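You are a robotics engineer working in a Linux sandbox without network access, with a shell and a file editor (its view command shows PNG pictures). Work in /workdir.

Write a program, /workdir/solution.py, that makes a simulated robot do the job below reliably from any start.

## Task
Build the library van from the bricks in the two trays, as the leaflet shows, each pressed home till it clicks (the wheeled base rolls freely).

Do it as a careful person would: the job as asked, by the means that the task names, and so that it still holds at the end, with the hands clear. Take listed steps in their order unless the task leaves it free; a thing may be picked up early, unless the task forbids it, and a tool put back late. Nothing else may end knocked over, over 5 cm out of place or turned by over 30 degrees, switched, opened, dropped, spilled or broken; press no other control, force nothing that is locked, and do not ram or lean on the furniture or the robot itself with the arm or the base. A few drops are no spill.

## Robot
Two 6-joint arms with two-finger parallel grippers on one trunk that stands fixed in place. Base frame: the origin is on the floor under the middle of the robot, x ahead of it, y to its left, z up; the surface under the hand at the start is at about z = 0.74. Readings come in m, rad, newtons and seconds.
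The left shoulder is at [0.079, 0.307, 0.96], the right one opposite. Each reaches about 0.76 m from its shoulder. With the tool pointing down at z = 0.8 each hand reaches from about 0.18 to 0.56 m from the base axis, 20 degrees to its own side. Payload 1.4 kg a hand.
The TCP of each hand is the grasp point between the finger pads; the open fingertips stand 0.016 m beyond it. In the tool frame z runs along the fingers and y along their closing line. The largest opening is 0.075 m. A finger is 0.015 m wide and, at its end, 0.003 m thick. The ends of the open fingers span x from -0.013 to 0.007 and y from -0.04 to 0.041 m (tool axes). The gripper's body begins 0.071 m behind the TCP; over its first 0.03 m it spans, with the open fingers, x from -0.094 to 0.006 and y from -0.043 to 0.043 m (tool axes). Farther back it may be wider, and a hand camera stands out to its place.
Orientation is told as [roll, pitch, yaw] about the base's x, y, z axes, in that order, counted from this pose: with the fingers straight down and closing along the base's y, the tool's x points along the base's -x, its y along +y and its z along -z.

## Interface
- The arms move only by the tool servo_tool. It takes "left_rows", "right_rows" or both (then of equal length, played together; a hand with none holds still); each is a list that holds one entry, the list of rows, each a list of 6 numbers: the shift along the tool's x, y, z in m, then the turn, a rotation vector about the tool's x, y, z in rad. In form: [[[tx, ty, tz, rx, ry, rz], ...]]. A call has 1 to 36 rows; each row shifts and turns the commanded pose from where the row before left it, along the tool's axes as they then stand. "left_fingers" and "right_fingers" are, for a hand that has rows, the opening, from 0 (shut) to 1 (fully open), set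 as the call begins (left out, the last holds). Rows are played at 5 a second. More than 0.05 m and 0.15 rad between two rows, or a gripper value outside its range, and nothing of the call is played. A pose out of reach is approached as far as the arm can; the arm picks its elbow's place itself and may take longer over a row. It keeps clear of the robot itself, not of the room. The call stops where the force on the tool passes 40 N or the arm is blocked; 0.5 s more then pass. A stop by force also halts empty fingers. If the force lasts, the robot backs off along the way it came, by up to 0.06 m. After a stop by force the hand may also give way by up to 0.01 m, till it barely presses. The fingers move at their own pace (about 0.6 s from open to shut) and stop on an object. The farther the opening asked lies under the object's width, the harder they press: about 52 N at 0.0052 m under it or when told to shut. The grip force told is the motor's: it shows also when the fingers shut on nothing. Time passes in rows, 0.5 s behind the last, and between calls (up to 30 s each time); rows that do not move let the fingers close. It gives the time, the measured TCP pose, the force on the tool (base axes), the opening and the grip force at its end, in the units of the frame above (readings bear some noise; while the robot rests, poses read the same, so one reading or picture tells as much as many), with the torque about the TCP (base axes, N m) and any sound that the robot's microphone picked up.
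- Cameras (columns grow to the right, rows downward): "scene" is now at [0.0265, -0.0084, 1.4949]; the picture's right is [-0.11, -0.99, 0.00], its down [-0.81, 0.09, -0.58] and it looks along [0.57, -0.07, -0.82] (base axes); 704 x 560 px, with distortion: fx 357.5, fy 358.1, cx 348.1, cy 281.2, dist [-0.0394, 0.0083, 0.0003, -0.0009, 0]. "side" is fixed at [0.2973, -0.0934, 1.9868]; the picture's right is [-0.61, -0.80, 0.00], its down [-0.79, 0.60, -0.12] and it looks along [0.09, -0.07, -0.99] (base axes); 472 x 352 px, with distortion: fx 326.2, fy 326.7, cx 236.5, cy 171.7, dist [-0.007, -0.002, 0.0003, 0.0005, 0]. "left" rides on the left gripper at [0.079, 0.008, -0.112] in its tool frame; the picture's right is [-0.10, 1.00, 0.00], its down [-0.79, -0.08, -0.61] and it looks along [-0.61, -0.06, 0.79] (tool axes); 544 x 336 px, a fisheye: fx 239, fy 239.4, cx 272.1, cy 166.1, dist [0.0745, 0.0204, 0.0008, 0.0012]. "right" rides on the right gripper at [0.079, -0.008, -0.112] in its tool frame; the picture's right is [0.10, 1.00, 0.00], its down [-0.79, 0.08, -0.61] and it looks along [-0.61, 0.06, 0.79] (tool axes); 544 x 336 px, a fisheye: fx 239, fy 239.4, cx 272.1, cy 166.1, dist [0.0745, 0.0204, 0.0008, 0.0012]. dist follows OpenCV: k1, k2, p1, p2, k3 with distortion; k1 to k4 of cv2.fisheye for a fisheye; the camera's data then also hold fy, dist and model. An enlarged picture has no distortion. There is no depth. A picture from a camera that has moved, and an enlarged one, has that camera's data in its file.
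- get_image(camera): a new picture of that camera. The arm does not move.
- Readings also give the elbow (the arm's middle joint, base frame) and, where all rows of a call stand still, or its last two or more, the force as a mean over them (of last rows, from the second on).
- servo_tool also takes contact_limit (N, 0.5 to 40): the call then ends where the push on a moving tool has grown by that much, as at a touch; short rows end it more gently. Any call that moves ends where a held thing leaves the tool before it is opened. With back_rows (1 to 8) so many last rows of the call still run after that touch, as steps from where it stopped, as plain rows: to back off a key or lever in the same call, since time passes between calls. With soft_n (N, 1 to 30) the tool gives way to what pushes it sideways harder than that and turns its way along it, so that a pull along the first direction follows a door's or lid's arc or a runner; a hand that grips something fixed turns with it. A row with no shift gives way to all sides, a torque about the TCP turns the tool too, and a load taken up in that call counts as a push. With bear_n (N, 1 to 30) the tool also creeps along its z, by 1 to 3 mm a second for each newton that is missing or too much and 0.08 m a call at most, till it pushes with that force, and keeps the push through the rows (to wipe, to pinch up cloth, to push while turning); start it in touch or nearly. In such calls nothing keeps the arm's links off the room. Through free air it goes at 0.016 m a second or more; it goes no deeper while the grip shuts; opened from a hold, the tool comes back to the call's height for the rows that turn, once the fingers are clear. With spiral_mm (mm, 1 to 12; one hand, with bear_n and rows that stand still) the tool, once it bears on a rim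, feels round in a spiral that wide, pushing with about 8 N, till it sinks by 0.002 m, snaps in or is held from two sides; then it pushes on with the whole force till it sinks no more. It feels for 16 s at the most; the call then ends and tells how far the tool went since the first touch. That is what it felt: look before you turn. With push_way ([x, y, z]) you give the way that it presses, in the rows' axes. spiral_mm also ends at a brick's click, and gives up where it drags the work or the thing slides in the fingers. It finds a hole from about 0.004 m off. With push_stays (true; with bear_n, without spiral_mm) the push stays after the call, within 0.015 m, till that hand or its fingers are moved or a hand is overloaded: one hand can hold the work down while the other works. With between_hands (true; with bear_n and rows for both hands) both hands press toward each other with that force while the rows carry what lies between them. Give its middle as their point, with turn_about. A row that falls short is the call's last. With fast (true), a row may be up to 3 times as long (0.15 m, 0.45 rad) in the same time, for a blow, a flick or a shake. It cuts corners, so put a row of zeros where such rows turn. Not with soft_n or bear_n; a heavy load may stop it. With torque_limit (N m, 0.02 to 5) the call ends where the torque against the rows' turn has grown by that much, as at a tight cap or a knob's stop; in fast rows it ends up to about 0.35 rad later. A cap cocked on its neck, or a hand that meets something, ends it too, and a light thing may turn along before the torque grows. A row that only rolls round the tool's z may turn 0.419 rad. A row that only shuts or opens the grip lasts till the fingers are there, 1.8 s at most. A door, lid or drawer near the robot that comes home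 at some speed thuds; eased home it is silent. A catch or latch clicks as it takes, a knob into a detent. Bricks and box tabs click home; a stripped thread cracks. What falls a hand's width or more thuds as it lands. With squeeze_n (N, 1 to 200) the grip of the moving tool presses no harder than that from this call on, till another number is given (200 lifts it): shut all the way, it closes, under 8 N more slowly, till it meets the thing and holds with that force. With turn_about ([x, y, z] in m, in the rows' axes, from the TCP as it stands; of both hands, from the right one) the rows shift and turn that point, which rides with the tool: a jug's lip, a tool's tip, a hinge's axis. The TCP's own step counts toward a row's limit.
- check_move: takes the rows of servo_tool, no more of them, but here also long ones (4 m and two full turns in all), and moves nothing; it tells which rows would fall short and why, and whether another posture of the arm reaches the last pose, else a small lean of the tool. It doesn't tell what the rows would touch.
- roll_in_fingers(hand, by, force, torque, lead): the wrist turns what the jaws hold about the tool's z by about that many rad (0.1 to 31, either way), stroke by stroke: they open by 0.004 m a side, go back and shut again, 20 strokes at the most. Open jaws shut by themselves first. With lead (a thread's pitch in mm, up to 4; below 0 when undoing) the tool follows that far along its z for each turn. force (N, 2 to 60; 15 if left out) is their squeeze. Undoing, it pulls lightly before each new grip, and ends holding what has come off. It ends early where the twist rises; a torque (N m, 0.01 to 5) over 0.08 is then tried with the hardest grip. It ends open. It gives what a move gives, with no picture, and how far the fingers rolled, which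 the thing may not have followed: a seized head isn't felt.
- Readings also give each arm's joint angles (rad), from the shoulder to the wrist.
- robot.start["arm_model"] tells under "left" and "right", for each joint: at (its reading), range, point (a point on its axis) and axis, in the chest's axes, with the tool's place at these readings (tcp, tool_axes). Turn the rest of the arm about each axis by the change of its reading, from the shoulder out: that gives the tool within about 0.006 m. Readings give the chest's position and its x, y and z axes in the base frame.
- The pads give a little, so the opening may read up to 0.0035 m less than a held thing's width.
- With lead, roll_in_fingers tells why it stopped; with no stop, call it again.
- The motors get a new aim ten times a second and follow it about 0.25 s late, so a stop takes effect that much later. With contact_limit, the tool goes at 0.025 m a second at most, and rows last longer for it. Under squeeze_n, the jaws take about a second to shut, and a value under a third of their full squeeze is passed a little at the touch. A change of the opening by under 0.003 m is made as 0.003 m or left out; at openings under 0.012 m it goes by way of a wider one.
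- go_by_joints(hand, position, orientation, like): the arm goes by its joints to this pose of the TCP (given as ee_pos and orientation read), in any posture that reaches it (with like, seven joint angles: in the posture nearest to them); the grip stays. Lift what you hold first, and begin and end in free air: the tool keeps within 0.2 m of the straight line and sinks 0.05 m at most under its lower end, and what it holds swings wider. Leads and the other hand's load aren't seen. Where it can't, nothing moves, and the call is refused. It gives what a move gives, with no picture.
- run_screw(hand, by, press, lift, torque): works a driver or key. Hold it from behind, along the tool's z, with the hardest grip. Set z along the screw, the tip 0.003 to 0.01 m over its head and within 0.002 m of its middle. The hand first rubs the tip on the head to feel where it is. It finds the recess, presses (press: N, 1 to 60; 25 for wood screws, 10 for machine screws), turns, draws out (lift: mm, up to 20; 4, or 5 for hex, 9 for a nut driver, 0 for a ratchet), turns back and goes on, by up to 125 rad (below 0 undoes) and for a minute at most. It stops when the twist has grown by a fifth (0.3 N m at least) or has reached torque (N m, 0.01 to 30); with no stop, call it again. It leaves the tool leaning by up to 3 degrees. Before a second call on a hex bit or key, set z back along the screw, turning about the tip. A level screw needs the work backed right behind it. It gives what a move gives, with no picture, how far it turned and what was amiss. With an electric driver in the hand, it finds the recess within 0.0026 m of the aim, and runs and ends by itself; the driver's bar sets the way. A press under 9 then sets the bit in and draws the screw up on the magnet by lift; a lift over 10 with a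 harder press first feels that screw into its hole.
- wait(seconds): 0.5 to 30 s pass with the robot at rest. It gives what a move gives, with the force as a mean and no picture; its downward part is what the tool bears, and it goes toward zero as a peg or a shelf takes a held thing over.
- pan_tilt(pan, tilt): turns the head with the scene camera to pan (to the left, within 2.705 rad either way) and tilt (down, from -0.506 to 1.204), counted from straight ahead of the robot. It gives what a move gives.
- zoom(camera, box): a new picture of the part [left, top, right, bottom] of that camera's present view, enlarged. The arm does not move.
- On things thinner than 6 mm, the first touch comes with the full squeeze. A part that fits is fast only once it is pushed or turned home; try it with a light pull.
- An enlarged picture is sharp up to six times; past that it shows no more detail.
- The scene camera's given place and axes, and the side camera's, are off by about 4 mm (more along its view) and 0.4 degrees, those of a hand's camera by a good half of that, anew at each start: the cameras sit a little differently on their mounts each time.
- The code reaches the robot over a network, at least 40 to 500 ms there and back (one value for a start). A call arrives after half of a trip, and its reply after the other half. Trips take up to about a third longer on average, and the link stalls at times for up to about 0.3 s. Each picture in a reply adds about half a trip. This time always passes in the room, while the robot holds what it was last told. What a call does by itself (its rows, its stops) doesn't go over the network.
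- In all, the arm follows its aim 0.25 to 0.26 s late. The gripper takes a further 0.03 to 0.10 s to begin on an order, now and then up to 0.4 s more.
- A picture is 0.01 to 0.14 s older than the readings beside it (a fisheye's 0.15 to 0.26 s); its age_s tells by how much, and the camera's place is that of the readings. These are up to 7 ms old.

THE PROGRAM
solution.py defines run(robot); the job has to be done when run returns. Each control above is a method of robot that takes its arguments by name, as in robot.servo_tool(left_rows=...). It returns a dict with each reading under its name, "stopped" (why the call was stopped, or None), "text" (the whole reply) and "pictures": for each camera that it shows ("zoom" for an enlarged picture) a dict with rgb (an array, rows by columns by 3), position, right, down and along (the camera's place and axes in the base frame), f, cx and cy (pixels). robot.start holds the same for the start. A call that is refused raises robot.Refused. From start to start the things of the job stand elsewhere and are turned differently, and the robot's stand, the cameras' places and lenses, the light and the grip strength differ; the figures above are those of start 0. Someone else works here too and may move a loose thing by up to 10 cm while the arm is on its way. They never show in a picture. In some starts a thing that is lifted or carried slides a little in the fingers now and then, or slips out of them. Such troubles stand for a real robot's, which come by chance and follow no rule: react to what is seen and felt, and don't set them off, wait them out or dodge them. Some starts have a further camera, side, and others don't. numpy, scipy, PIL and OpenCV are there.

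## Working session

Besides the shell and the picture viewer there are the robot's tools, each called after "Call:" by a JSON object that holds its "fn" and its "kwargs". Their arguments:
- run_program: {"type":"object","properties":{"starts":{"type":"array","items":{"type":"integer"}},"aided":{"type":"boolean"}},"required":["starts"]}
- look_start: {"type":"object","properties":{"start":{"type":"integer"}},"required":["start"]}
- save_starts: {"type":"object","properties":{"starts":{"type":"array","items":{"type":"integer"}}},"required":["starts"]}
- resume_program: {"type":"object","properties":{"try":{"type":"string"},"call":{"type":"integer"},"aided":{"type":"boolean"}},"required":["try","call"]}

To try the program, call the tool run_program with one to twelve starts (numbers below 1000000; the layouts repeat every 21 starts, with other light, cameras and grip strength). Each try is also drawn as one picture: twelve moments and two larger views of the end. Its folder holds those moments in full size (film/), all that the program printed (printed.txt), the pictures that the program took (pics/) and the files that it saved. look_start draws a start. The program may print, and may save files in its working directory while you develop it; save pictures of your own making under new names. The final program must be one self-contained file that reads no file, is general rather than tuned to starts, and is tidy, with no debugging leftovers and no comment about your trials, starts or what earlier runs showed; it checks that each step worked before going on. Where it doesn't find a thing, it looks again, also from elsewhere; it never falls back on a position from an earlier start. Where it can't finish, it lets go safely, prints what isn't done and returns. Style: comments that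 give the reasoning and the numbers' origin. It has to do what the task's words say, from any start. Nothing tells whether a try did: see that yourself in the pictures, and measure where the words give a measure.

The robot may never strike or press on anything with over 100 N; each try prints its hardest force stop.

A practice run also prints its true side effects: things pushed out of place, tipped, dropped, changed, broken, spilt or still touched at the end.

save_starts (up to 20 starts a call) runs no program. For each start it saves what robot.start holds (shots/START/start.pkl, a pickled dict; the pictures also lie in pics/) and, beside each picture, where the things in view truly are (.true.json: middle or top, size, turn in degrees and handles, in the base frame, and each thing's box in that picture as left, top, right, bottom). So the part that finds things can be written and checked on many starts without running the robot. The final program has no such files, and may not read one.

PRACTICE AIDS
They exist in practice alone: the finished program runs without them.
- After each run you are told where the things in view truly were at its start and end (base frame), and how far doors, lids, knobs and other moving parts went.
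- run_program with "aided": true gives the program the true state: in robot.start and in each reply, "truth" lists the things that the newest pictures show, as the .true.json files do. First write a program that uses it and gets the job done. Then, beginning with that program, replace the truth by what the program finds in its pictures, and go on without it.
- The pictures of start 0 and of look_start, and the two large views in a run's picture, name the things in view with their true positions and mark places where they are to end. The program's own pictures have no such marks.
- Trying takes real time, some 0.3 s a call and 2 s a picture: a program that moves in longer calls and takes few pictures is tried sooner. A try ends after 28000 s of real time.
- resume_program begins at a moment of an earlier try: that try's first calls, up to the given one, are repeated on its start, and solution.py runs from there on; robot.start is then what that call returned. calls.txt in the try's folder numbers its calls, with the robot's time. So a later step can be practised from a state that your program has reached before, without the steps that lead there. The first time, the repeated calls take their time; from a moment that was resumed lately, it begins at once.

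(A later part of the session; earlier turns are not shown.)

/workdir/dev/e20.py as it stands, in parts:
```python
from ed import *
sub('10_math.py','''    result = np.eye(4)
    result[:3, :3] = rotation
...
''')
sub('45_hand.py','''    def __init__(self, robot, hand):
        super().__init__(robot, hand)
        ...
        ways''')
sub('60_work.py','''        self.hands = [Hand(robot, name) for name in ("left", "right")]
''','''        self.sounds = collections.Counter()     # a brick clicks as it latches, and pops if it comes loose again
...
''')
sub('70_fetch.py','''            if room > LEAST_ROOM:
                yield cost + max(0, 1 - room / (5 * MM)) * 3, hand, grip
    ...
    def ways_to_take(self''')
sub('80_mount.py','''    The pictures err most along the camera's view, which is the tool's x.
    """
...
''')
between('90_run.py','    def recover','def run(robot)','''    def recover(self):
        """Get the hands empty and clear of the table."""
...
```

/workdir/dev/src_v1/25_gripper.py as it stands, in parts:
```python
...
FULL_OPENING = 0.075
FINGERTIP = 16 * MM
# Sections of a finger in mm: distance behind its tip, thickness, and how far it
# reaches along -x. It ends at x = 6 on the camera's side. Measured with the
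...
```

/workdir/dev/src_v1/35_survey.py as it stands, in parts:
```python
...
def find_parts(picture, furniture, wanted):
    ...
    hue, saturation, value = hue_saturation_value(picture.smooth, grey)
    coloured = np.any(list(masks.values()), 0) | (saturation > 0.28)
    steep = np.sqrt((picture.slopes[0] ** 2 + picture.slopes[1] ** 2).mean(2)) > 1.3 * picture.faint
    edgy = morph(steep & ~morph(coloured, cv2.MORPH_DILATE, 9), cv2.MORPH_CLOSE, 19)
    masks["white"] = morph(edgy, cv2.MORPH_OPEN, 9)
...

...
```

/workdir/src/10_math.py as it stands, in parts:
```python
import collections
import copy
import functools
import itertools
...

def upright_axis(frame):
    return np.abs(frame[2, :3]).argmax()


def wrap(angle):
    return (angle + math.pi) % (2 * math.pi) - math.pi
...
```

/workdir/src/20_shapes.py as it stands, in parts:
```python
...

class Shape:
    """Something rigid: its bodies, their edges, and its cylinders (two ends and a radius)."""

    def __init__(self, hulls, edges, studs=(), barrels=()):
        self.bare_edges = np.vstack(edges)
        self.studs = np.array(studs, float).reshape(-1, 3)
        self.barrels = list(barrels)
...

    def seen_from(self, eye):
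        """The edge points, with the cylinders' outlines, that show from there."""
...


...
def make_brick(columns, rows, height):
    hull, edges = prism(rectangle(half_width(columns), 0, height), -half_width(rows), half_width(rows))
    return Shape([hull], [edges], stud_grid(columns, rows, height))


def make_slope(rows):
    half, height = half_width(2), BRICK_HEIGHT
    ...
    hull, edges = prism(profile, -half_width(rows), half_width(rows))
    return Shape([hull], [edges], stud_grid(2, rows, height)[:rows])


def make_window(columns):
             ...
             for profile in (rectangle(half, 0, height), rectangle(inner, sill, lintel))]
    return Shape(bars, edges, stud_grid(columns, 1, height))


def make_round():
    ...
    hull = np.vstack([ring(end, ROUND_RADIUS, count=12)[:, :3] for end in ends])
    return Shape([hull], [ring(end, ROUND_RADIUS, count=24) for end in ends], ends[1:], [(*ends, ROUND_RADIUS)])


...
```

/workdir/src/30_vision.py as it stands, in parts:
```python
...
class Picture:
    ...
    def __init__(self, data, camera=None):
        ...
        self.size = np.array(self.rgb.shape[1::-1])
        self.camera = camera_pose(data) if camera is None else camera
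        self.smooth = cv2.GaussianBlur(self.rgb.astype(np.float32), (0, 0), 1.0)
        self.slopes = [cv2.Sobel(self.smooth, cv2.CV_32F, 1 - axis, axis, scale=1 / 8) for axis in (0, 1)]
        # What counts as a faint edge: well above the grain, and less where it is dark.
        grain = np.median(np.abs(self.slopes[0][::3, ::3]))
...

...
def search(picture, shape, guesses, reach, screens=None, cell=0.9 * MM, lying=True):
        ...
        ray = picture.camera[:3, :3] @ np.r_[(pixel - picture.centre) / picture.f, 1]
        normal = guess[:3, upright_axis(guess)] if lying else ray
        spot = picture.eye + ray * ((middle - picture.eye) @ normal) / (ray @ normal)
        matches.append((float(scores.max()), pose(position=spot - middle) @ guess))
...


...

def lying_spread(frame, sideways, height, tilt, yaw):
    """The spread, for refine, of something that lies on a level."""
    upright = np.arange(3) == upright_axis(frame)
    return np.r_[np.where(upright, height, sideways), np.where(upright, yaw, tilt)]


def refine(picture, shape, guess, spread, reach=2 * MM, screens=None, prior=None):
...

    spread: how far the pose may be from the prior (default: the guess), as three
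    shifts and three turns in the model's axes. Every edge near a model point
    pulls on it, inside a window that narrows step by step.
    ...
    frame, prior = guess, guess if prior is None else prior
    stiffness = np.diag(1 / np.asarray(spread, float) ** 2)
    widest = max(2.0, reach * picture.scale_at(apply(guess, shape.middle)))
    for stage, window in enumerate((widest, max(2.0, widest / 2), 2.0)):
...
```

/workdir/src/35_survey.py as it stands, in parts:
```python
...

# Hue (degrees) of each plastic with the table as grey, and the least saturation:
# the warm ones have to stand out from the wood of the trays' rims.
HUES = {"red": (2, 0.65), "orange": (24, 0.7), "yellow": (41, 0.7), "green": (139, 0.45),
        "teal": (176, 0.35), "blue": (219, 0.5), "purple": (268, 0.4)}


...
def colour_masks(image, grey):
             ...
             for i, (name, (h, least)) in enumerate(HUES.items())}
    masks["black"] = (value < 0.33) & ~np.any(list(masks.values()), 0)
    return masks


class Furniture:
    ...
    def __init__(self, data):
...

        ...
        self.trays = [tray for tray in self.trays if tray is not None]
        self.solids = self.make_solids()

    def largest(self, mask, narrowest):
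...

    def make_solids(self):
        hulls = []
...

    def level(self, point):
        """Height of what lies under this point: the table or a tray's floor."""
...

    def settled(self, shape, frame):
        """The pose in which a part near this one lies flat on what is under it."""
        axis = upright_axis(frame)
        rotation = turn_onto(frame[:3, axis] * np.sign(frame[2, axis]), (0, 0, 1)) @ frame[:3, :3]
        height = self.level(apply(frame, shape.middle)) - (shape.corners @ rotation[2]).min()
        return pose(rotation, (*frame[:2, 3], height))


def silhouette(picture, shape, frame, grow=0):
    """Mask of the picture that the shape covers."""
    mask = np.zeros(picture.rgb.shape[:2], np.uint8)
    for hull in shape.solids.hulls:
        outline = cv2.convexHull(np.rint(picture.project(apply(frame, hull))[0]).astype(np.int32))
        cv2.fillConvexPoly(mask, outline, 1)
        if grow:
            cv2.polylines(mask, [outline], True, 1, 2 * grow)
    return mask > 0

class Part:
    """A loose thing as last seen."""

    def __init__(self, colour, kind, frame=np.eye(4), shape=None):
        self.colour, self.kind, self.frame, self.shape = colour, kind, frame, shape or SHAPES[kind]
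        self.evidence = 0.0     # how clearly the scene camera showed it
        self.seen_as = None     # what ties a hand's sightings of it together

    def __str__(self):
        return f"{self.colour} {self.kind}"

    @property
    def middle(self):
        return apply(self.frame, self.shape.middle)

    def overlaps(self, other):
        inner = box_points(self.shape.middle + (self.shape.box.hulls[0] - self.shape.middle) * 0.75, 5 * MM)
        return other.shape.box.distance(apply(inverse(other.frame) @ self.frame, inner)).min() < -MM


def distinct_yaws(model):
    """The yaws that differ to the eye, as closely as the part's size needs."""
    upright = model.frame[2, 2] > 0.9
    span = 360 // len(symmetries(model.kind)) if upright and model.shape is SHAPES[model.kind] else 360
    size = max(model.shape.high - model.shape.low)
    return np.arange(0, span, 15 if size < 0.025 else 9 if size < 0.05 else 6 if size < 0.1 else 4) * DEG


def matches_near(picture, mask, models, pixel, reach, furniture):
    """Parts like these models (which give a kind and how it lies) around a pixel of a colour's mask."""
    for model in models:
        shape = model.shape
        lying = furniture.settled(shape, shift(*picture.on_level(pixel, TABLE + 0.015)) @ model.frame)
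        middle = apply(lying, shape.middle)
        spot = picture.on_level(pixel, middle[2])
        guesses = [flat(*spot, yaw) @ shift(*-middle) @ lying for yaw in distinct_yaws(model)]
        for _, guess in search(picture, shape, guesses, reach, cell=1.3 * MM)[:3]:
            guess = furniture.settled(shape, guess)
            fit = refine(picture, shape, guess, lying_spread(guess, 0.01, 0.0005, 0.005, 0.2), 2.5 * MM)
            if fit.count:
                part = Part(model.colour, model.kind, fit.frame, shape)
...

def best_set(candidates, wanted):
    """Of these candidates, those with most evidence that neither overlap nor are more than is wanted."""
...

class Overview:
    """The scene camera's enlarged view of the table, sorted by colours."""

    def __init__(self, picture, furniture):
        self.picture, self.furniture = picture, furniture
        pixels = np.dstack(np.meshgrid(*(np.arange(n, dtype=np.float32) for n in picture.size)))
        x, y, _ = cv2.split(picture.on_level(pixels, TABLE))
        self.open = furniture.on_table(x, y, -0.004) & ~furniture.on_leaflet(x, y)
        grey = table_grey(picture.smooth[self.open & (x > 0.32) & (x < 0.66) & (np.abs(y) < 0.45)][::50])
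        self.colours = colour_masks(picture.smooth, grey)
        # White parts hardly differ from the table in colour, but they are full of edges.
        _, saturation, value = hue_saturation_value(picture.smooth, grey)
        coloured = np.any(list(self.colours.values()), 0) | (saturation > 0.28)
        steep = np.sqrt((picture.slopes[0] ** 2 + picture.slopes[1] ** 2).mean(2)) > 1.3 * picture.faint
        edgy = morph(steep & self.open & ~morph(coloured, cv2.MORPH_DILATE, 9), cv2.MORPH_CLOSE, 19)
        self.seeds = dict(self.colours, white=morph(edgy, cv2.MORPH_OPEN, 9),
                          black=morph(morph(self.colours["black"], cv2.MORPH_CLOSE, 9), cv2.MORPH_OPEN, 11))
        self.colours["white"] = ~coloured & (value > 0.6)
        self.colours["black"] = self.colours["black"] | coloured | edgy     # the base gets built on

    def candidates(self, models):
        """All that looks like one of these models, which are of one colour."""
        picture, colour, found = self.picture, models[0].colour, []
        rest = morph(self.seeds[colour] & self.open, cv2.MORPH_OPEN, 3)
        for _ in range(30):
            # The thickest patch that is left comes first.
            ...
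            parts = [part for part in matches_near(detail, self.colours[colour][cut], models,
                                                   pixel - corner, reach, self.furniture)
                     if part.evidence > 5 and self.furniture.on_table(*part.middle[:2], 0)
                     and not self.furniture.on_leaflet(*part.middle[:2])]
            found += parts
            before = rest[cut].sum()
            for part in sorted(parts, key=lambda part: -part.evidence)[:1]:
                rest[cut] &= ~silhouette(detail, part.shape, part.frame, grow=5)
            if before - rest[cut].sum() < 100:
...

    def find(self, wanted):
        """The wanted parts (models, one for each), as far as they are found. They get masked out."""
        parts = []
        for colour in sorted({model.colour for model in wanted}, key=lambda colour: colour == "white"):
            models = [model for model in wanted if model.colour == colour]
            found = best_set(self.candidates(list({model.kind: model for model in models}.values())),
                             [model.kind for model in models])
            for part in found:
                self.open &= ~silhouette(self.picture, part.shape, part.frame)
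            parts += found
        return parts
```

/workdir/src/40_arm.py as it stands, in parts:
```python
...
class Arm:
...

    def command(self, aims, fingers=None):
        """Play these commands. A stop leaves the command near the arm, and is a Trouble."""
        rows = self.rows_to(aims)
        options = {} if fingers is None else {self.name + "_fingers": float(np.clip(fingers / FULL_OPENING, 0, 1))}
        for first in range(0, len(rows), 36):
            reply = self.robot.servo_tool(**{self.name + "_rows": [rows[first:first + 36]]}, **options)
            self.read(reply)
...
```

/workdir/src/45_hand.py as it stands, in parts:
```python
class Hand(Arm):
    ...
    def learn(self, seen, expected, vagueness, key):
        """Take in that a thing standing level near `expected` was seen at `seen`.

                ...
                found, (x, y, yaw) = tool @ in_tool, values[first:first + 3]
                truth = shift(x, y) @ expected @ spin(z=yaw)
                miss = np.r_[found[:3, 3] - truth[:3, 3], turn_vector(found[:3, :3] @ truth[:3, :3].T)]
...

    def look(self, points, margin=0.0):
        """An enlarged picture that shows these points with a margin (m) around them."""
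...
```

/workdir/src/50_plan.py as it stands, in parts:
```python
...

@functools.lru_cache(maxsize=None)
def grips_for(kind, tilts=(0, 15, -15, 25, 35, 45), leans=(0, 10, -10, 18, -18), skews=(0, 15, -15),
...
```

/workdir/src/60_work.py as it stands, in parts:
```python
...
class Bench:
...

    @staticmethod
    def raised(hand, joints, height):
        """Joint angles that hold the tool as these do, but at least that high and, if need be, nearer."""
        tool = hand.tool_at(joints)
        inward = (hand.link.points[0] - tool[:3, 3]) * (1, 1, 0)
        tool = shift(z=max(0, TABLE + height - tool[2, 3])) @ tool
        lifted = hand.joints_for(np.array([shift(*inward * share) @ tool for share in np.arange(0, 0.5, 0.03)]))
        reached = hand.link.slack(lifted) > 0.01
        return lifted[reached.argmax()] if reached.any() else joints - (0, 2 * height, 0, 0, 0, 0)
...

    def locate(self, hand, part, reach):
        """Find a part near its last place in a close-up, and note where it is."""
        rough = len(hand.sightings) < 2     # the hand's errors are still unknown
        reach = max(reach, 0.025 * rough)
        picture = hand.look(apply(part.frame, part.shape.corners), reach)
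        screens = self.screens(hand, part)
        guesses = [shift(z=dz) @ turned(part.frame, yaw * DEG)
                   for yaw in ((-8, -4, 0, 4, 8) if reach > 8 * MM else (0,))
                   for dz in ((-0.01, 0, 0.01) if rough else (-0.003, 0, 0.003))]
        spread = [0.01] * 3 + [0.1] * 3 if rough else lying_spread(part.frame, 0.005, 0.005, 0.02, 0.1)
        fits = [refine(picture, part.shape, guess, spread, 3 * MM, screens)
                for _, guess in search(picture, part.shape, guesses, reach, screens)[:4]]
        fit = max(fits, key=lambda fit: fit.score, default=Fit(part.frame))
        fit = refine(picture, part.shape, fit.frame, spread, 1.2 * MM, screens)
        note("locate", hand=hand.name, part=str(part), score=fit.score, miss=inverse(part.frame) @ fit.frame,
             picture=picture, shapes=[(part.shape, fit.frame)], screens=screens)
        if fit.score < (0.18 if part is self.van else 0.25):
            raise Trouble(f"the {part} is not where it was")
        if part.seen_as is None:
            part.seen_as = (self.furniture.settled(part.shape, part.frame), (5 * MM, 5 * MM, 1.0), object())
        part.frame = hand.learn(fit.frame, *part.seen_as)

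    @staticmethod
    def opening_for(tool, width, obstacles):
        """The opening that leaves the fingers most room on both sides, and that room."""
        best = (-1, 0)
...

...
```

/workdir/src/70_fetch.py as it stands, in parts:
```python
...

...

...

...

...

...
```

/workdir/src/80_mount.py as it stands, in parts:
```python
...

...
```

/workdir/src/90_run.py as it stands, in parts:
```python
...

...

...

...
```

```bash
cd /workdir && cp -r src dev/src_v2 && cd dev && cat > e21.py <<'E'
from ed import *
sub('10_math.py','''def upright_axis(frame):
    return np.abs(frame[2, :3]).argmax()


''','')
# ---- shapes: rests
sub('20_shapes.py','''class Shape:
    """Something rigid: its bodies, their edges, and its cylinders (two ends and a radius)."""

    def __init__(self, hulls, edges, studs=(), barrels=()):
        self.bare_edges = np.vstack(edges)
''','''def rests(*tips):
    """Upright, and then tipped by each of these angles (degrees about x and y)."""
    return [spin(x * DEG, y * DEG) for x, y in ((0, 0), *tips)]


ANY_SIDE = rests((90, 0), (-90, 0), (0, 90), (0, -90), (180, 0))


class Shape:
    """Something rigid: its bodies, their edges, its cylinders (two ends and a radius), and how it can lie."""

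    def __init__(self, hulls, edges, studs=(), barrels=(), sides=ANY_SIDE[:1]):
        self.bare_edges, self.rests = np.vstack(edges), sides
''','''    def seen_from(self, eye):''','''    def rest_at(self, frame):
        """Which of the rests is nearest to this pose; 0 is upright."""
        return int(np.argmax([rest[2, :3] @ frame[2, :3] for rest in self.rests]))

    def set_on(self, height, frame):
        """The pose raised or lowered till the lowest corner is at that height."""
        return shift(z=height - apply(frame, self.corners)[:, 2].min()) @ frame

    def settled(self, height, frame):
        """The pose, near this one, in which the shape lies flat on that level."""
        up = frame[:3, :3] @ self.rests[self.rest_at(frame)][2, :3]
        return self.set_on(height, pose(turn_onto(up, (0, 0, 1)) @ frame[:3, :3], frame[:3, 3]))

    def seen_from(self, eye):''',
'''stud_grid(columns, rows, height))


def make_slope''','''stud_grid(columns, rows, height), sides=ANY_SIDE)


def make_slope''',
'''    return Shape([hull], [edges], stud_grid(2, rows, height)[:rows])
''','''    # It can't stand on its toe; upside down it lies on that and on its studs.
    sides = rests((90, 0), (-90, 0), (0, -90), (0, 138.5))
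    return Shape([hull], [edges], stud_grid(2, rows, height)[:rows], sides=sides)
''','''stud_grid(columns, 1, height))''','''stud_grid(columns, 1, height), sides=ANY_SIDE)''',
'''    return Shape([hull], [ring(end, ROUND_RADIUS, count=24) for end in ends], ends[1:], [(*ends, ROUND_RADIUS)])
''','''    rims = [ring(end, ROUND_RADIUS, count=24) for end in ends]
    return Shape([hull], rims, ends[1:], [(*ends, ROUND_RADIUS)], ANY_SIDE)
''')
# ---- vision
sub('30_vision.py','''        normal = guess[:3, upright_axis(guess)] if lying else ray
''','''        normal = np.array([0, 0, 1]) if lying else ray
''','''def lying_spread(frame, sideways, height, tilt, yaw):
    """The spread, for refine, of something that lies on a level."""
    upright = np.arange(3) == upright_axis(frame)
    return np.r_[np.where(upright, height, sideways), np.where(upright, yaw, tilt)]
''','''def lying_spread(sideways, height, tilt, yaw):
    """The spread, for refine, of something that lies on a level."""
    return [sideways, sideways, height, tilt, tilt, yaw]
''','''three turns in the model's axes. Every''','''three turns in the base's axes. Every''',
'''    stiffness = np.diag(1 / np.asarray(spread, float) ** 2)
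''','''    per_spread = np.kron(np.eye(2), prior[:3, :3]) / np.array(spread)[:, None]
    stiffness = per_spread.T @ per_spread
''','''        self.camera = camera_pose(data) if camera is None else camera
''','''        self.camera = camera_pose(data) if camera is None else camera
        # How well a level's height and tilt are known in it: a hand's camera is less sure of its place.
        self.level_spread = (0.5 * MM, 0.005) if camera is None else (5 * MM, 0.02)
''')
# ---- survey
sub('35_survey.py','''# Hue (degrees) of each plastic with the table as grey, and the least saturation:
# the warm ones have to stand out from the wood of the trays' rims.
HUES = {"red": (2, 0.65), "orange": (24, 0.7), "yellow": (41, 0.7), "green": (139, 0.45),
        "teal": (176, 0.35), "blue": (219, 0.5), "purple": (268, 0.4)}
''','''# Hue (degrees) of each plastic with the table as grey, and its least saturation.
HUES = {"red": (2, 0.5), "orange": (24, 0.5), "yellow": (41, 0.5), "green": (139, 0.4),
        "teal": (176, 0.35), "blue": (219, 0.45), "purple": (268, 0.35)}
WOOD_SATURATION = 0.7   # the trays' rims have the hue of the warm ones, but stay under this
''','''    masks["black"] = (value < 0.33) & ~np.any(list(masks.values()), 0)
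    return masks
''','''    coloured = np.any(list(masks.values()), 0)
    return dict(masks, black=(value < 0.33) & ~coloured, white=(value > 0.6) & (saturation < 0.28))
''','''        self.solids = self.make_solids()
''','''        self.rims = Solids([hull for tray in self.trays for hull in self.rims_of(*tray)])
        self.solids = self.rims
        if self.leaflet is not None:
            self.solids += Solids([[(x + back, y, TABLE + z) for x, y in self.leaflet
                                    for back, z in ((0, -0.02), (0.05, 0.3), (0.15, 0.3), (0.15, -0.02))]])
''')
between('35_survey.py','    def make_solids','    def level(','''    @staticmethod
    def rims_of(frame, half):
        x, y = half
        rims = (((-x, -y), (TRAY_RIM - x, y)), ((x - TRAY_RIM, -y), (x, y)),
                ((-x, -y), (x, TRAY_RIM - y)), ((-x, y - TRAY_RIM), (x, y)))
        return [apply(frame, box_corners((*low, -0.02), (*high, TRAY_RIM_TOP))) for low, high in rims]

''')
between('35_survey.py','    def settled(self, shape, frame)','class Part:','''    def settled(self, shape, frame):
        return shape.settled(self.level(apply(frame, shape.middle)), frame)


def silhouette(picture, solids, grow=0):
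    """Mask of the picture that these bodies cover."""
    mask = np.zeros(picture.rgb.shape[:2], np.uint8)
    for hull in solids.hulls:
        outline = cv2.convexHull(np.rint(picture.project(hull)[0].clip(-2e4, 2e4)).astype(np.int32))
        cv2.fillConvexPoly(mask, outline, 1)
        if grow:
            cv2.polylines(mask, [outline], True, 1, 2 * grow)
    return mask > 0


''')
between('35_survey.py','class Part:','def best_set','''class Part:
    """A loose thing as last seen."""

    def __init__(self, colour, kind, frame=np.eye(4), shape=None):
        self.colour, self.kind, self.frame, self.shape = colour, kind, frame, shape or SHAPES[kind]
        self.evidence = 0.0     # how clearly the picture in which it was found showed it
        self.seen_as = None     # what ties a hand's sightings of it together

    def __str__(self):
        return f"{self.colour} {self.kind}"

    @property
    def middle(self):
        return apply(self.frame, self.shape.middle)

    @property
    def solids(self):
        return self.shape.solids.moved(self.frame)

    @property
    def rest(self):
        return self.shape.rest_at(self.frame)

    @property
    def bottom(self):
        return apply(self.frame, self.shape.corners)[:, 2].min()

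    @property
    def perched(self):
        """Whether it lies on the van."""
        return self.bottom > TABLE + DECK_BOTTOM

    def overlaps(self, other):
        inner = box_points(self.shape.middle + (self.shape.box.hulls[0] - self.shape.middle) * 0.75, 5 * MM)
        return other.shape.bodies.distance(apply(inverse(other.frame) @ self.frame, inner)).min() < -MM

    def on_each_side(self):
        return [Part(self.colour, self.kind, rest, self.shape) for rest in self.shape.rests]


def distinct_yaws(model):
    """The yaws that differ to the eye, as closely as the part's size needs."""
    span = 360 // len(symmetries(model.kind)) if model.shape is SHAPES[model.kind] else 360
    if abs(model.frame[2, 2]) < 0.9:    # half a turn gives what lying on the opposite side would
        span = max(span, 180)
    size = max(model.shape.high - model.shape.low)
    return np.arange(0, span, 15 if size < 0.025 else 9 if size < 0.05 else 6 if size < 0.1 else 4) * DEG


def evidence_of(fit, filled=1.0):
    """Edges found count for a model and edges missed against it, so a small
    part does not win by fitting a piece of a large one."""
    return fit.count * (fit.score * min(1.0, filled / 0.8) - 0.2)


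def matches_near(picture, mask, models, pixel, reach, level, screens=None):
    """Parts like these models (which give a kind and how it lies) around a pixel of their colour's mask.

    level gives the height of what lies under a point.
    """
    near = picture.on_level(pixel, TABLE + 0.015)
    hidden = False if screens is None else silhouette(picture, screens)
    for model in models:
        shape = model.shape
        lying = shape.set_on(level(near), model.frame)
        middle = apply(lying, shape.middle)
        spot = picture.on_level(pixel, middle[2])
        guesses = [flat(*spot, yaw) @ shift(*-middle) @ lying for yaw in distinct_yaws(model)]
        for _, guess in search(picture, shape, guesses, reach, cell=1.3 * MM)[:3]:
            guess = shape.set_on(level(apply(guess, shape.middle)), guess)
            fit = refine(picture, shape, guess, lying_spread(0.01, *picture.level_spread, 0.2), 2.5 * MM, screens)
            part = Part(model.colour, model.kind, fit.frame, shape)
            inside = silhouette(picture, part.solids)
            if fit.count and inside.any():
                part.evidence = evidence_of(fit, (mask | hidden)[inside].mean())
                part.score = fit.score
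                yield part


''')
between('35_survey.py','class Overview:','    def candidates','''class Overview:
    """A view of the table with about 1.5 pixels to the millimetre, sorted by colours."""

    def __init__(self, picture, furniture, known=()):
        self.picture, self.furniture, self.known = picture, furniture, list(known)
        pixels = np.dstack(np.meshgrid(*(np.arange(n, dtype=np.float32) for n in picture.size)))
        x, y, _ = cv2.split(picture.on_level(pixels, TABLE))
        self.open = furniture.on_table(x, y, -0.004) & ~furniture.on_leaflet(x, y)
        grey = table_grey(picture.smooth[self.open & (x > 0.32) & (x < 0.66) & (np.abs(y) < 0.45)][::50])
        for part in known:
            self.open &= ~silhouette(picture, part.solids, grow=6)
        self.colours = colour_masks(picture.smooth, grey)
        saturation = hue_saturation_value(picture.smooth, grey)[1]
        wood = silhouette(picture, furniture.rims, grow=6) | (x < furniture.front + 6 * MM)
        self.seeds = {colour: mask & ~(wood & (saturation < WOOD_SATURATION) & (HUES[colour][0] < 60))
                      for colour, mask in self.colours.items() if colour in HUES}
        # White parts hardly differ from the table in colour, but they are full of edges.
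        coloured = self.colours["black"] | (saturation > 0.28)
        steep = np.sqrt((picture.slopes[0] ** 2 + picture.slopes[1] ** 2).mean(2)) > 1.3 * picture.faint
        edgy = morph(steep & self.open & ~morph(coloured, cv2.MORPH_DILATE, 9), cv2.MORPH_CLOSE, 19)
        self.seeds.update(white=morph(edgy, cv2.MORPH_OPEN, 9),
                          black=morph(morph(self.colours["black"], cv2.MORPH_CLOSE, 9), cv2.MORPH_OPEN, 11))
        self.colours["black"] = coloured | edgy     # the base gets built on

''')
sub('35_survey.py','''pixel - corner, reach, self.furniture)
                     if part.evidence > 5 and self.furniture.on_table(*part.middle[:2], 0)
                     and not self.furniture.on_leaflet(*part.middle[:2])]
''','''pixel - corner, reach, self.furniture.level)
                     if part.evidence > 5 and self.furniture.on_table(*part.middle[:2], 0)
                     and not self.furniture.on_leaflet(*part.middle[:2]) and not any(map(part.overlaps, self.known))]
''','''silhouette(detail, part.shape, part.frame, grow=5)''','''silhouette(detail, part.solids, grow=5)''')
between('35_survey.py','    def find(self, wanted):',None,'''    def find(self, wanted):
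        """The wanted parts (models, one for each), as far as they are found. They get masked out."""
        parts = []
        for colour in sorted({model.colour for model in wanted}, key=lambda colour: colour == "white"):
            kinds = [model.kind for model in wanted if model.colour == colour]
            for sides in (np.s_[:1], np.s_[1:]):    # what does not stand upright may have fallen over
                models = {model.kind: model for model in wanted if model.colour == colour and model.kind in kinds}
                models = [lying for model in models.values() for lying in model.on_each_side()[sides]]
                for part in best_set(self.candidates(models), kinds) if models else ():
                    self.open &= ~silhouette(self.picture, part.solids)
                    self.known.append(part)
                    parts.append(part)
                    kinds.remove(part.kind)
        return parts
''')
sub('45_hand.py','''truth = shift(x, y) @ expected @ spin(z=yaw)''','''truth = shift(x, y) @ turned(expected, yaw)''',
'''a thing standing level near''','''a thing lying flat near''',
'''    def look(self, points, margin=0.0):''','''    def command(self, aims, fingers=None):
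        super().command(aims, fingers)
        if self.held and self.opening < NOTHING_HELD:
            raise Trouble(f"the {self.held} is not in the fingers")

    def look(self, points, margin=0.0):''')
sub('25_gripper.py','''FINGERTIP = 16 * MM
''','''NOTHING_HELD = 8 * MM       # half the width of the narrowest part
FINGERTIP = 16 * MM
''')
# ---- grips
between('50_plan.py','@functools.lru_cache',None,'''def pad_field(kind, axis):
    """Corners of the box whose faces the pads can take when they close along that axis of a part."""
    shape = SHAPES[kind]
    body = np.vstack(shape.bodies.hulls[:1] if kind == "base" else shape.bodies.hulls)
    if kind.startswith("slope"):    # by its toe, or by the high part of its sides
        return np.minimum(body, (1, 1, TOE_HEIGHT) if axis == 0 else (PITCH / 2, 1, 1))
    return body


@functools.lru_cache(maxsize=None)
def grips_for(kind, rest=0, tilts=(0, 15, -15, 25, 35, 45, 50), leans=(0, 10, -10, 18, -18),
              skews=(0, 15, -15, 25, -25), offsets=(0, 8, -8, 16, -16, 24, -24)):
    """Grips on two opposite upright faces, the cheapest first (angles in degrees, offsets in mm)."""
    shape, grips = SHAPES[kind], []
    lying = shape.set_on(0, shape.rests[rest])
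    for quarter in range(0, 360, 15 if kind == "round 1x1" and abs(lying[2, 2]) > 0.9 else 90):
        facing = spin(z=quarter * DEG) @ lying      # now the pads close along y
        if abs(facing[1, 2]) > 0.01:
            continue
        axis = np.abs(facing[1, :2]).argmax()
        field = apply(facing, pad_field(kind, axis))
        (length, width, tall), top, middle = np.ptp(field, axis=0), field[:, 2].max(), field.min(0) + field.max(0)
        facing = shift(*-middle[:2] / 2) @ facing
        for tilt, lean, skew, offset in itertools.product(tilts, leans, skews, offsets):
            cost = abs(tilt) / 30 + abs(lean) / 5 + abs(skew) / 7 + abs(offset) / 15
            cost += 2 * (kind.startswith("slope") and axis == 0)
            tilt, lean, skew, offset = tilt * DEG, lean * DEG, skew * DEG, offset * MM
            span = width / math.cos(skew) + min(length, 0.025) * abs(math.tan(skew))
            span = span * math.cos(lean) + min(tall, 0.015) * abs(math.sin(lean))
            if span > 0.0665 or abs(offset) > max(0, length / 2 - 4.5 * MM) or skew and kind == "round 1x1":
                continue
            # The tips go 11 mm down a brick's faces, which keeps them 4 mm over the studs
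            # that it is set among; beside a plate they go down to what it lies on.
            lowest = FINGER_FRONT * abs(math.sin(tilt)) + (span / 2 + 8 * MM) * abs(math.sin(lean))
            depth = (18 if kind.startswith("window") and not rest else 13 if kind == "base" else 11) * MM
            rise = width / 2 * abs(math.tan(lean))      # of the upper finger over the middle
            height = max(lowest, top - depth - rise)
            if top - height - rise * math.cos(lean) < (6 if lean else 2) * MM:
                continue
            # The pad's middle lies behind the tip, and a little away from the camera.
            under = min(top - height, depth)
            tip = (offset + under * (0.5 * math.tan(tilt) - 0.08),
                   (top - height - min(tall, under) / 2) * math.tan(lean), height)
            tool = inverse(facing) @ pose(pointing(skew, tilt, lean), tip) @ shift(z=-FINGERTIP)
            grips.append(Grip(tool, span, cost))
    return sorted(grips, key=lambda grip: grip.cost)


def upright_grips(kind):
    return grips_for(kind, 0, (0,), (0,), (0,), (0, 2.5, -2.5, 8, -8))


def rolling_grips(part):
    """The steeply tilted grips from which the tool, tilting the other way, brings the part's top upward."""
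    grips = grips_for(part.kind, part.rest, (45, 40, 50, 35, -35, -40, -45), (0,), (0,))
    return [grip for grip in grips if rolled(part, grip, 90)[2, 2] > part.frame[2, 2] + 0.5]


def rolled(part, grip, angle):
    """The part's pose once the tool has swung that far (degrees) about its closing line, past the upright."""
    tool = part.frame @ grip.tool
    return tool @ spin(y=-np.sign(tool[2, 0]) * angle * DEG) @ inverse(grip.tool)
''')
# ---- work
between('60_work.py','    def locate(self','    @staticmethod\n    def opening_for','''    def locate(self, hand, part, reach):
        """Find a part near its last place in a close-up, and note where it is."""
        rough = len(hand.sightings) < 2     # the hand's errors are still unknown
        reach = max(reach, 0.025 * rough)
        picture = hand.look(apply(part.frame, part.shape.corners), reach)
        screens, rest = self.screens(hand, part), part.rest
        guesses = [shift(z=dz) @ turned(part.frame, yaw * DEG)
                   for yaw in ((-8, -4, 0, 4, 8) if reach > 8 * MM else (0,))
                   for dz in ((-0.01, 0, 0.01) if rough else (-0.003, 0, 0.003))]
        spread = [0.01] * 3 + [0.1] * 3 if rough or part.perched else lying_spread(0.005, 0.005, 0.02, 0.1)
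        fits = [refine(picture, part.shape, guess, spread, 3 * MM, screens)
                for _, guess in search(picture, part.shape, guesses, reach, screens)[:4]]
        fit = max(fits, key=lambda fit: fit.score, default=Fit(part.frame))
        fit = refine(picture, part.shape, fit.frame, spread, 1.2 * MM, screens)
        if part is not self.van and reach > 8 * MM and fit.score < 0.42:
            # A fair fit scores more; it may have been turned, or lie on another side.
            for other in self.matches_in(picture, part, part.middle, part.bottom, screens)[:3]:
                fit = max(fit, refine(picture, part.shape, other.frame, spread, 1.2 * MM, screens), key=evidence_of)
        note("locate", hand=hand.name, part=str(part), score=fit.score, miss=inverse(part.frame) @ fit.frame,
             picture=picture, shapes=[(part.shape, fit.frame)], screens=screens)
        if fit.score < (0.18 if part is self.van else 0.25):
            if part is not self.van:
                self.parts.remove(part)
            raise Trouble(f"the {part} is not where it was")
        if np.abs(fit.frame - part.frame)[:3, :3].max() > 0.3:
            part.frame, part.seen_as = fit.frame, None
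            raise Rethink(f"the {part} lies otherwise than was thought")
        if part.perched:
            part.frame = fit.frame
            return
        if part.seen_as is None:
            part.seen_as = (self.furniture.settled(part.shape, part.frame), (5 * MM, 5 * MM, 1.0), object())
        part.frame = hand.learn(fit.frame, *part.seen_as)

    def matches_in(self, picture, part, point, height, screens):
        """How the part may lie, on any side, near a point on that level; the likeliest first."""
        grey = np.full(3, np.percentile(picture.smooth, 80))
        pixel = picture.project(np.r_[point[:2], height + 0.01])[0]
        matches = matches_near(picture, colour_masks(picture.smooth, grey)[part.colour], part.on_each_side(),
                               pixel, 0.025, lambda _: height, screens)
        return sorted((match for match in matches if not match.overlaps(self.van)), key=lambda match: -match.evidence)

''')
sub('60_work.py''','''        screens, rest = self.screens(hand, part), part.rest
''','''        screens = self.screens(hand, part)
''','''        low = apply(grip.tool, (0, 0, FINGERTIP))[2] < 3 * MM
''','''        low = apply(tool, (0, 0, FINGERTIP))[2] < part.bottom + 3 * MM
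''','''        hold, part.seen_as = inverse(hand.tool) @ part.frame, None
        hand.held, hand.hold = part, squared(hold, part.shape)
        if hand.opening < 8 * MM:
            raise Trouble(f"the fingers missed the {part}")
''','''        if hand.opening < NOTHING_HELD:
            raise Trouble(f"the fingers missed the {part}")
        hold, part.seen_as = inverse(hand.tool) @ part.frame, None
        hand.held, hand.hold = part, squared(hold, part.shape)
''','''        self.check_hold(hand)
        tool = frame @ inverse(hand.hold)
''','''        with contextlib.suppress(Trouble):      # what can't be made out is set down by feel
            self.check_hold(hand)
        tool = frame @ inverse(hand.hold)
''')
sub('10_math.py','import copy\n','import contextlib\nimport copy\n')
# ---- fetch
sub('70_fetch.py','''    def on_site(self, points, margin=0.0):
        return (np.abs(apply(inverse(self.site), points)[..., :2]) < SITE + margin).all(-1)
''','''    def on_site(self, points, margin=0.0):
        site = self.van.frame if self.van_stands_well() else self.site
        return (np.abs(apply(inverse(site), points)[..., :2]) < SITE + margin).all(-1)
''','''    def free_places(self, part, obstacles, shunned=None):
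        """Upright poses on the table or in a tray with room around them, and what each costs."""
''','''    def free_places(self, part, obstacles, shunned=None, lying=None):
        """Poses on the table or in a tray with room around them, and what each costs.

        The part lies on the same side as now, or as in the given pose.
        """
        lying = part.shape.set_on(0, part.shape.rests[part.rest] if lying is None else lying)
        lying = shift(*-apply(lying, part.shape.middle)[:2]) @ lying
''','''np.linalg.norm(part.shape.corners[:, :2], axis=1).max()''','''np.linalg.norm(apply(lying, part.shape.corners)[:, :2], axis=1).max()''',
'''for yaw in range(0, 360, 15)])
''','''for yaw in range(0, 360, 15)]) @ lying
''','''        return [way for hand in self.hands
                for way in itertools.islice(self.ways_to_take(part, [hand], grips_for(part.kind), obstacles), 30)]
''','''        grips = grips_for(part.kind, part.rest)
        return [way for hand in self.hands
                for way in itertools.islice(self.ways_to_take(part, [hand], grips, obstacles), 30)]
''','''    def choose_site(self):''','''    def turn_over(self, part):
        """One move toward standing a fallen part upright.

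        The table lets the tool tilt by about 45 degrees either way, which rolls the
        part nearly onto its next side; it drops the rest of the way as it is let go.
        """
        obstacles, grips = self.obstacles(part), rolling_grips(part)
        ways = list(itertools.islice(self.ways_to_take(part, self.hands, grips, obstacles), 30))
        for angle, way in itertools.product((90, 84, 78), sorted(ways, key=lambda way: way[0])):
            lying = part.shape.set_on(TABLE, rolled(part, way[2], angle))
            if Obstacles(Solids()).room(lying @ way[2].tool, way[2].width + 0.014) > LEAST_ROOM + MM:
                plan = self.plan_carry(part, [way], *self.free_places(part, obstacles, lying=lying), obstacles)
                if plan:
                    return self.carry(part, plan)
        return self.bring(part, lambda obstacles: self.places_for_builder(part, grips, obstacles), grips)

    def choose_site(self):''','''        miss = inverse(self.site) @ self.van.frame
        return abs(miss[0, 3]) < 0.03 and abs(miss[1, 3]) < 0.02 and abs(miss[1, 0]) < math.sin(9 * DEG)
''','''        """Once it is built on, the van is only carried back if it has gone far, and still fits in the gripper."""
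        miss, leeway = inverse(self.site) @ self.van.frame, 2.5 if self.mounted else 1
        return (np.abs([miss[0, 3] / 0.03, miss[1, 3] / 0.02, miss[1, 0] / math.sin(9 * DEG)]).max() < leeway
                or self.van.shape.high[2] > 0.102)
''','''        self.bring(self.van, lambda _: (np.array([self.site, self.site @ spin(z=math.pi)]), np.zeros(2)))
        return True
''','''        self.bring(self.van, lambda _: (np.array([self.site, self.site @ spin(z=math.pi)]), np.zeros(2)))
        return True
''')
# ---- mount
sub('80_mount.py','''        # A stud's inner rim can be taken for its outer one, so the fit starts from several places.
        guesses = [van.frame] + [match for _, match in search(
            picture, van.shape, [shift(z=z * MM) @ van.frame for z in (-1.5, 0, 1.5)], 6 * MM, screens, 0.6 * MM)]
''','''        # A stud's inner rim can be taken for its outer one, and a press bends the arm by
        # some millimetres, so the fit starts from several places.
        guesses = [van.frame] + [part.frame @ shift(z=-height) @ inverse(slot.frame) for height in (0, TOUCH)]
        guesses += [match for _, match in search(
            picture, van.shape, [shift(z=z * MM) @ van.frame for z in (-1.5, 0, 1.5)], 6 * MM, screens, 0.6 * MM)]
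''','''        self.parts.remove(part)
        self.mounted.append(slot)
        van.shape = van.shape.joined(part.shape, slot.frame)
        self.let_go(hand, hand.opening + 8 * MM)
        self.locate(hand, van, 8 * MM)
        self.latch()
''','''        self.parts.remove(part)
        self.mounted.append(slot)
        without, van.shape = van.shape, van.shape.joined(part.shape, slot.frame)
        self.let_go(hand, hand.opening + 8 * MM)
        self.locate(hand, van, 8 * MM)
        self.latch()
        if self.owed > owed and self.sounds["click"] == clicks:
            # It has not clicked at all, so it only lies there and has to go on anew.
            part.frame, van.shape, self.owed = van.frame @ slot.frame, without, self.owed - 1
            self.parts.append(part)
            self.mounted.pop()
            self.latched = (len(self.mounted), self.sounds["pop"])
''','''        away, aim, ways = self.free_side(slot), Aim(unit(hand.hold[0, :2])), None
''','''        away, aim, ways = self.free_side(slot), Aim(unit(hand.hold[0, :2])), None
        owed, clicks = self.owed, self.sounds["click"]
''')
between('80_mount.py','    def advance(self',None,'''    def advance(self, slot, parts):
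        """One move toward having the slot filled with one of these parts."""
        hand, grips = self.builder, self.grips_to_mount(slot)
        if not grips:
            raise Trouble(f"the place of the {slot} is out of reach")
        for part in parts:
            if part.rest:
                return self.turn_over(part)
        ways = [(*way, part) for part in parts
                for way in itertools.islice(self.ways_to_take(part, [hand], grips, self.obstacles(part)), 4)]
        if not ways:
            part = min(parts, key=lambda part: min(hand.link.reach(part.middle) for hand in self.hands))
            return self.bring(part, lambda obstacles: self.places_for_builder(part, grips, obstacles), grips)
        _, _, grip, part = min(ways, key=lambda way: way[0])
        self.pick(hand, part, grip)
        # The part's frame is turned to suit the slot, as far as that leaves the part as it is.
        holds = [hold for hold in hand.hold @ symmetries(slot.kind) if self.hold_will_do(slot, hold)]
        if not holds:
            return self.set_aside(hand, grips)
        hand.hold = max(holds, key=lambda hold: self.merit(slot, hold))
        return self.mount(slot)
''')
# ---- run
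between('90_run.py','    def survey(self)','    def listen(self)','''    def missing(self):
        """Models of the parts that are still needed and have not been found."""
        counts = collections.Counter((slot.colour, slot.kind) for slot in self.open_slots())
        counts.subtract((part.colour, part.kind) for part in self.parts)
        return [Part(*name) for name in counts.elements()]

    def survey(self):
        """Find the van and all loose parts with the scene camera."""
        for hand in self.hands:
            self.park(hand)
        self.robot.pan_tilt(pan=0, tilt=1.0)
        if self.furniture is None:
            self.furniture = Furniture(self.robot.get_image(camera="scene")["pictures"]["scene"])
        tiles = [self.robot.zoom(camera="scene", box=[x, y, x + 190, y + 151])["pictures"]["zoom"]
                 for x in (20, 180, 340, 500) for y in (150, 270)]
        view = Overview(Picture(stitch(tiles)), self.furniture)
        vans = view.find([Part("black", "base", shape=self.van and self.van.shape)])
        if not vans:
            raise Trouble("the van is not to be seen")
        # What lies on the van can't be told from it in this view.
        self.van, self.parts = vans[0], vans + [part for part in self.parts if part.perched]
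        self.parts += view.find(self.missing())
        note("SURVEY", missing=[str(p) for p in self.missing()], lying=[str(p) for p in self.parts if p.rest],
             picture=view.picture, shapes=[(part.shape, part.frame) for part in self.parts])

    def look_from_above(self, hand, spot):
        """Hold the camera 0.3 m over a spot, best on its far side, where the head does not see."""
        views = [(yaw, pose(pointing(yaw * DEG, tilt * DEG), (*spot, TABLE)) @ shift(x=-0.03, z=-0.2))
                 for yaw in range(0, 360, 30) for tilt in (0, 25, -25)]
        _, tool = max(views, key=lambda view: min(hand.slack(view[1]), 0.15) - abs(view[0] - 180) / 3000)
        self.travel(hand, hand.joints_for(tool), FULL_OPENING)

    def search_table(self):
        """Look for what is missing with the hands' cameras: around the van first, then all over the table."""
        for hand in sorted(self.hands, key=lambda hand: hand is not self.builder):
            side = np.sign(hand.link.points[0, 1])
            for spot in [self.van.middle[:2]] + [(x, side * y) for y in (0.12, 0.4) for x in (0.36, 0.56)]:
                self.look_from_above(hand, spot)
                if len(hand.sightings) < 2:
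                    self.locate(hand, self.van, 0.025)
                view = Overview(hand.look(np.array([(*spot, TABLE)]), 0.2), self.furniture, self.parts)
                self.parts += view.find(self.missing())
                note("SEARCH", missing=[str(p) for p in self.missing()], picture=view.picture,
                     shapes=[(part.shape, part.frame) for part in self.parts])
                if not self.missing():
                    return

    def seek_on_van(self, hand, part):
        """See whether a part that has slipped out over the van has come to lie on it."""
        van = self.van
        if van.shape.box.distance(apply(inverse(van.frame), [(*part.middle[:2], TABLE + 0.02)]))[0] > 0.01:
            return
        self.locate(hand, van, 0.012)
        picture = hand.look(np.array([part.middle]), 0.07)
        screens = hand.finger_screens()
        matches = [match for height in np.unique(van.shape.studs[:, 2].round(4)) + van.frame[2, 3] + TOUCH
                   for match in self.matches_in(picture, part, part.middle, height, screens)]
        best = max(matches, key=lambda match: match.evidence, default=None)
        note("SEEK", evidence=[round(m.evidence) for m in matches[:12]], picture=picture,
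             shapes=[(best.shape, best.frame)] if best else [])
        if best and best.evidence > 15:
            self.parts.append(best)

    def recover(self):
        """Get the hands empty and clear of the table."""
        for hand in self.hands:
            part = hand.held
            if part and hand.opening > NOTHING_HELD:
                hand.glide(shift(z=0.03) @ hand.tool)
                self.set_aside(hand)
            elif part:
                part.frame = hand.tool @ hand.hold
                self.let_go(hand, 0.03)
                if part is not self.van:
                    self.parts.remove(part)
                    hand.set_fingers(FULL_OPENING)
                    self.seek_on_van(hand, part)
            elif hand.tool[2, 3] < TABLE + 0.2:
                self.let_go(hand, hand.opening + 0.01)

''')
sub('90_run.py','''        elif self.open_slots():
            self.advance(self.open_slots()[0])
        else:
            return self.listen()
        return False
''','''            return False
        if not self.open_slots():
            return self.listen()
        slot = self.open_slots()[0]
        if not self.parts_for(slot):
            self.search_table()
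        if not self.parts_for(slot):
            raise Trouble(f"no {slot.colour} {slot.kind} is to be seen")
        self.advance(slot, self.parts_for(slot))
        return False
''','''    def survey(self):''','''    def parts_for(self, slot):
        return [part for part in self.parts if (part.colour, part.kind) == (slot.colour, slot.kind)]

    def survey(self):''')
E
python e21.py && cd /workdir && python - <<'E'
import sys;sys.path.insert(0,'dev');sys.path.insert(0,'.')
from lib import *
import time
old={}
exec(''.join(open(f'dev/src_v2/{f}').read() for f in sorted(__import__('os').listdir('dev/src_v2')) if f.endswith('.py')),old)
for k in SHAPES:
    t=time.time();G=grips_for(k);a=upright_grips(k);b=old['upright_grips'](k)
    d=max(min(np.abs(x.tool-y.tool).max() for y in b) for x in a)
    print(k,len(G),'%.2fs'%(time.time()-t),len(a),len(b),'%.5f'%d,[len(rolling_grips(Part('x',k,r))) for r in SHAPES[k].rests[1:]])
E
```

```text
base 434 0.02s 10 10 0.00000 []
brick 2x4 1552 0.06s 20 20 0.00000 [7, 7, 7, 7, 140]
brick 1x2 1168 0.04s 16 16 0.00000 [7, 7, 7, 7, 56]
plate 2x4 456 0.02s 20 20 0.00000 [7, 7, 7, 7, 140]
plate 3x4 480 0.02s 20 20 0.00000 [7, 7, 7, 7, 168]
slope 2x4 508 0.04s 16 16 0.00010 [7, 7, 7, 21]
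slope 2x2 424 0.03s 16 12 0.00550 [7, 7, 7, 21]
window 1x2 1400 0.05s 16 16 0.00000 [21, 21, 21, 21, 56]
window 1x4 2520 0.08s 16 16 0.00000 [21, 21, 21, 21, 112]
round 1x1 840 0.07s 72 72 0.00000 [7, 7, 7, 7, 168]
```

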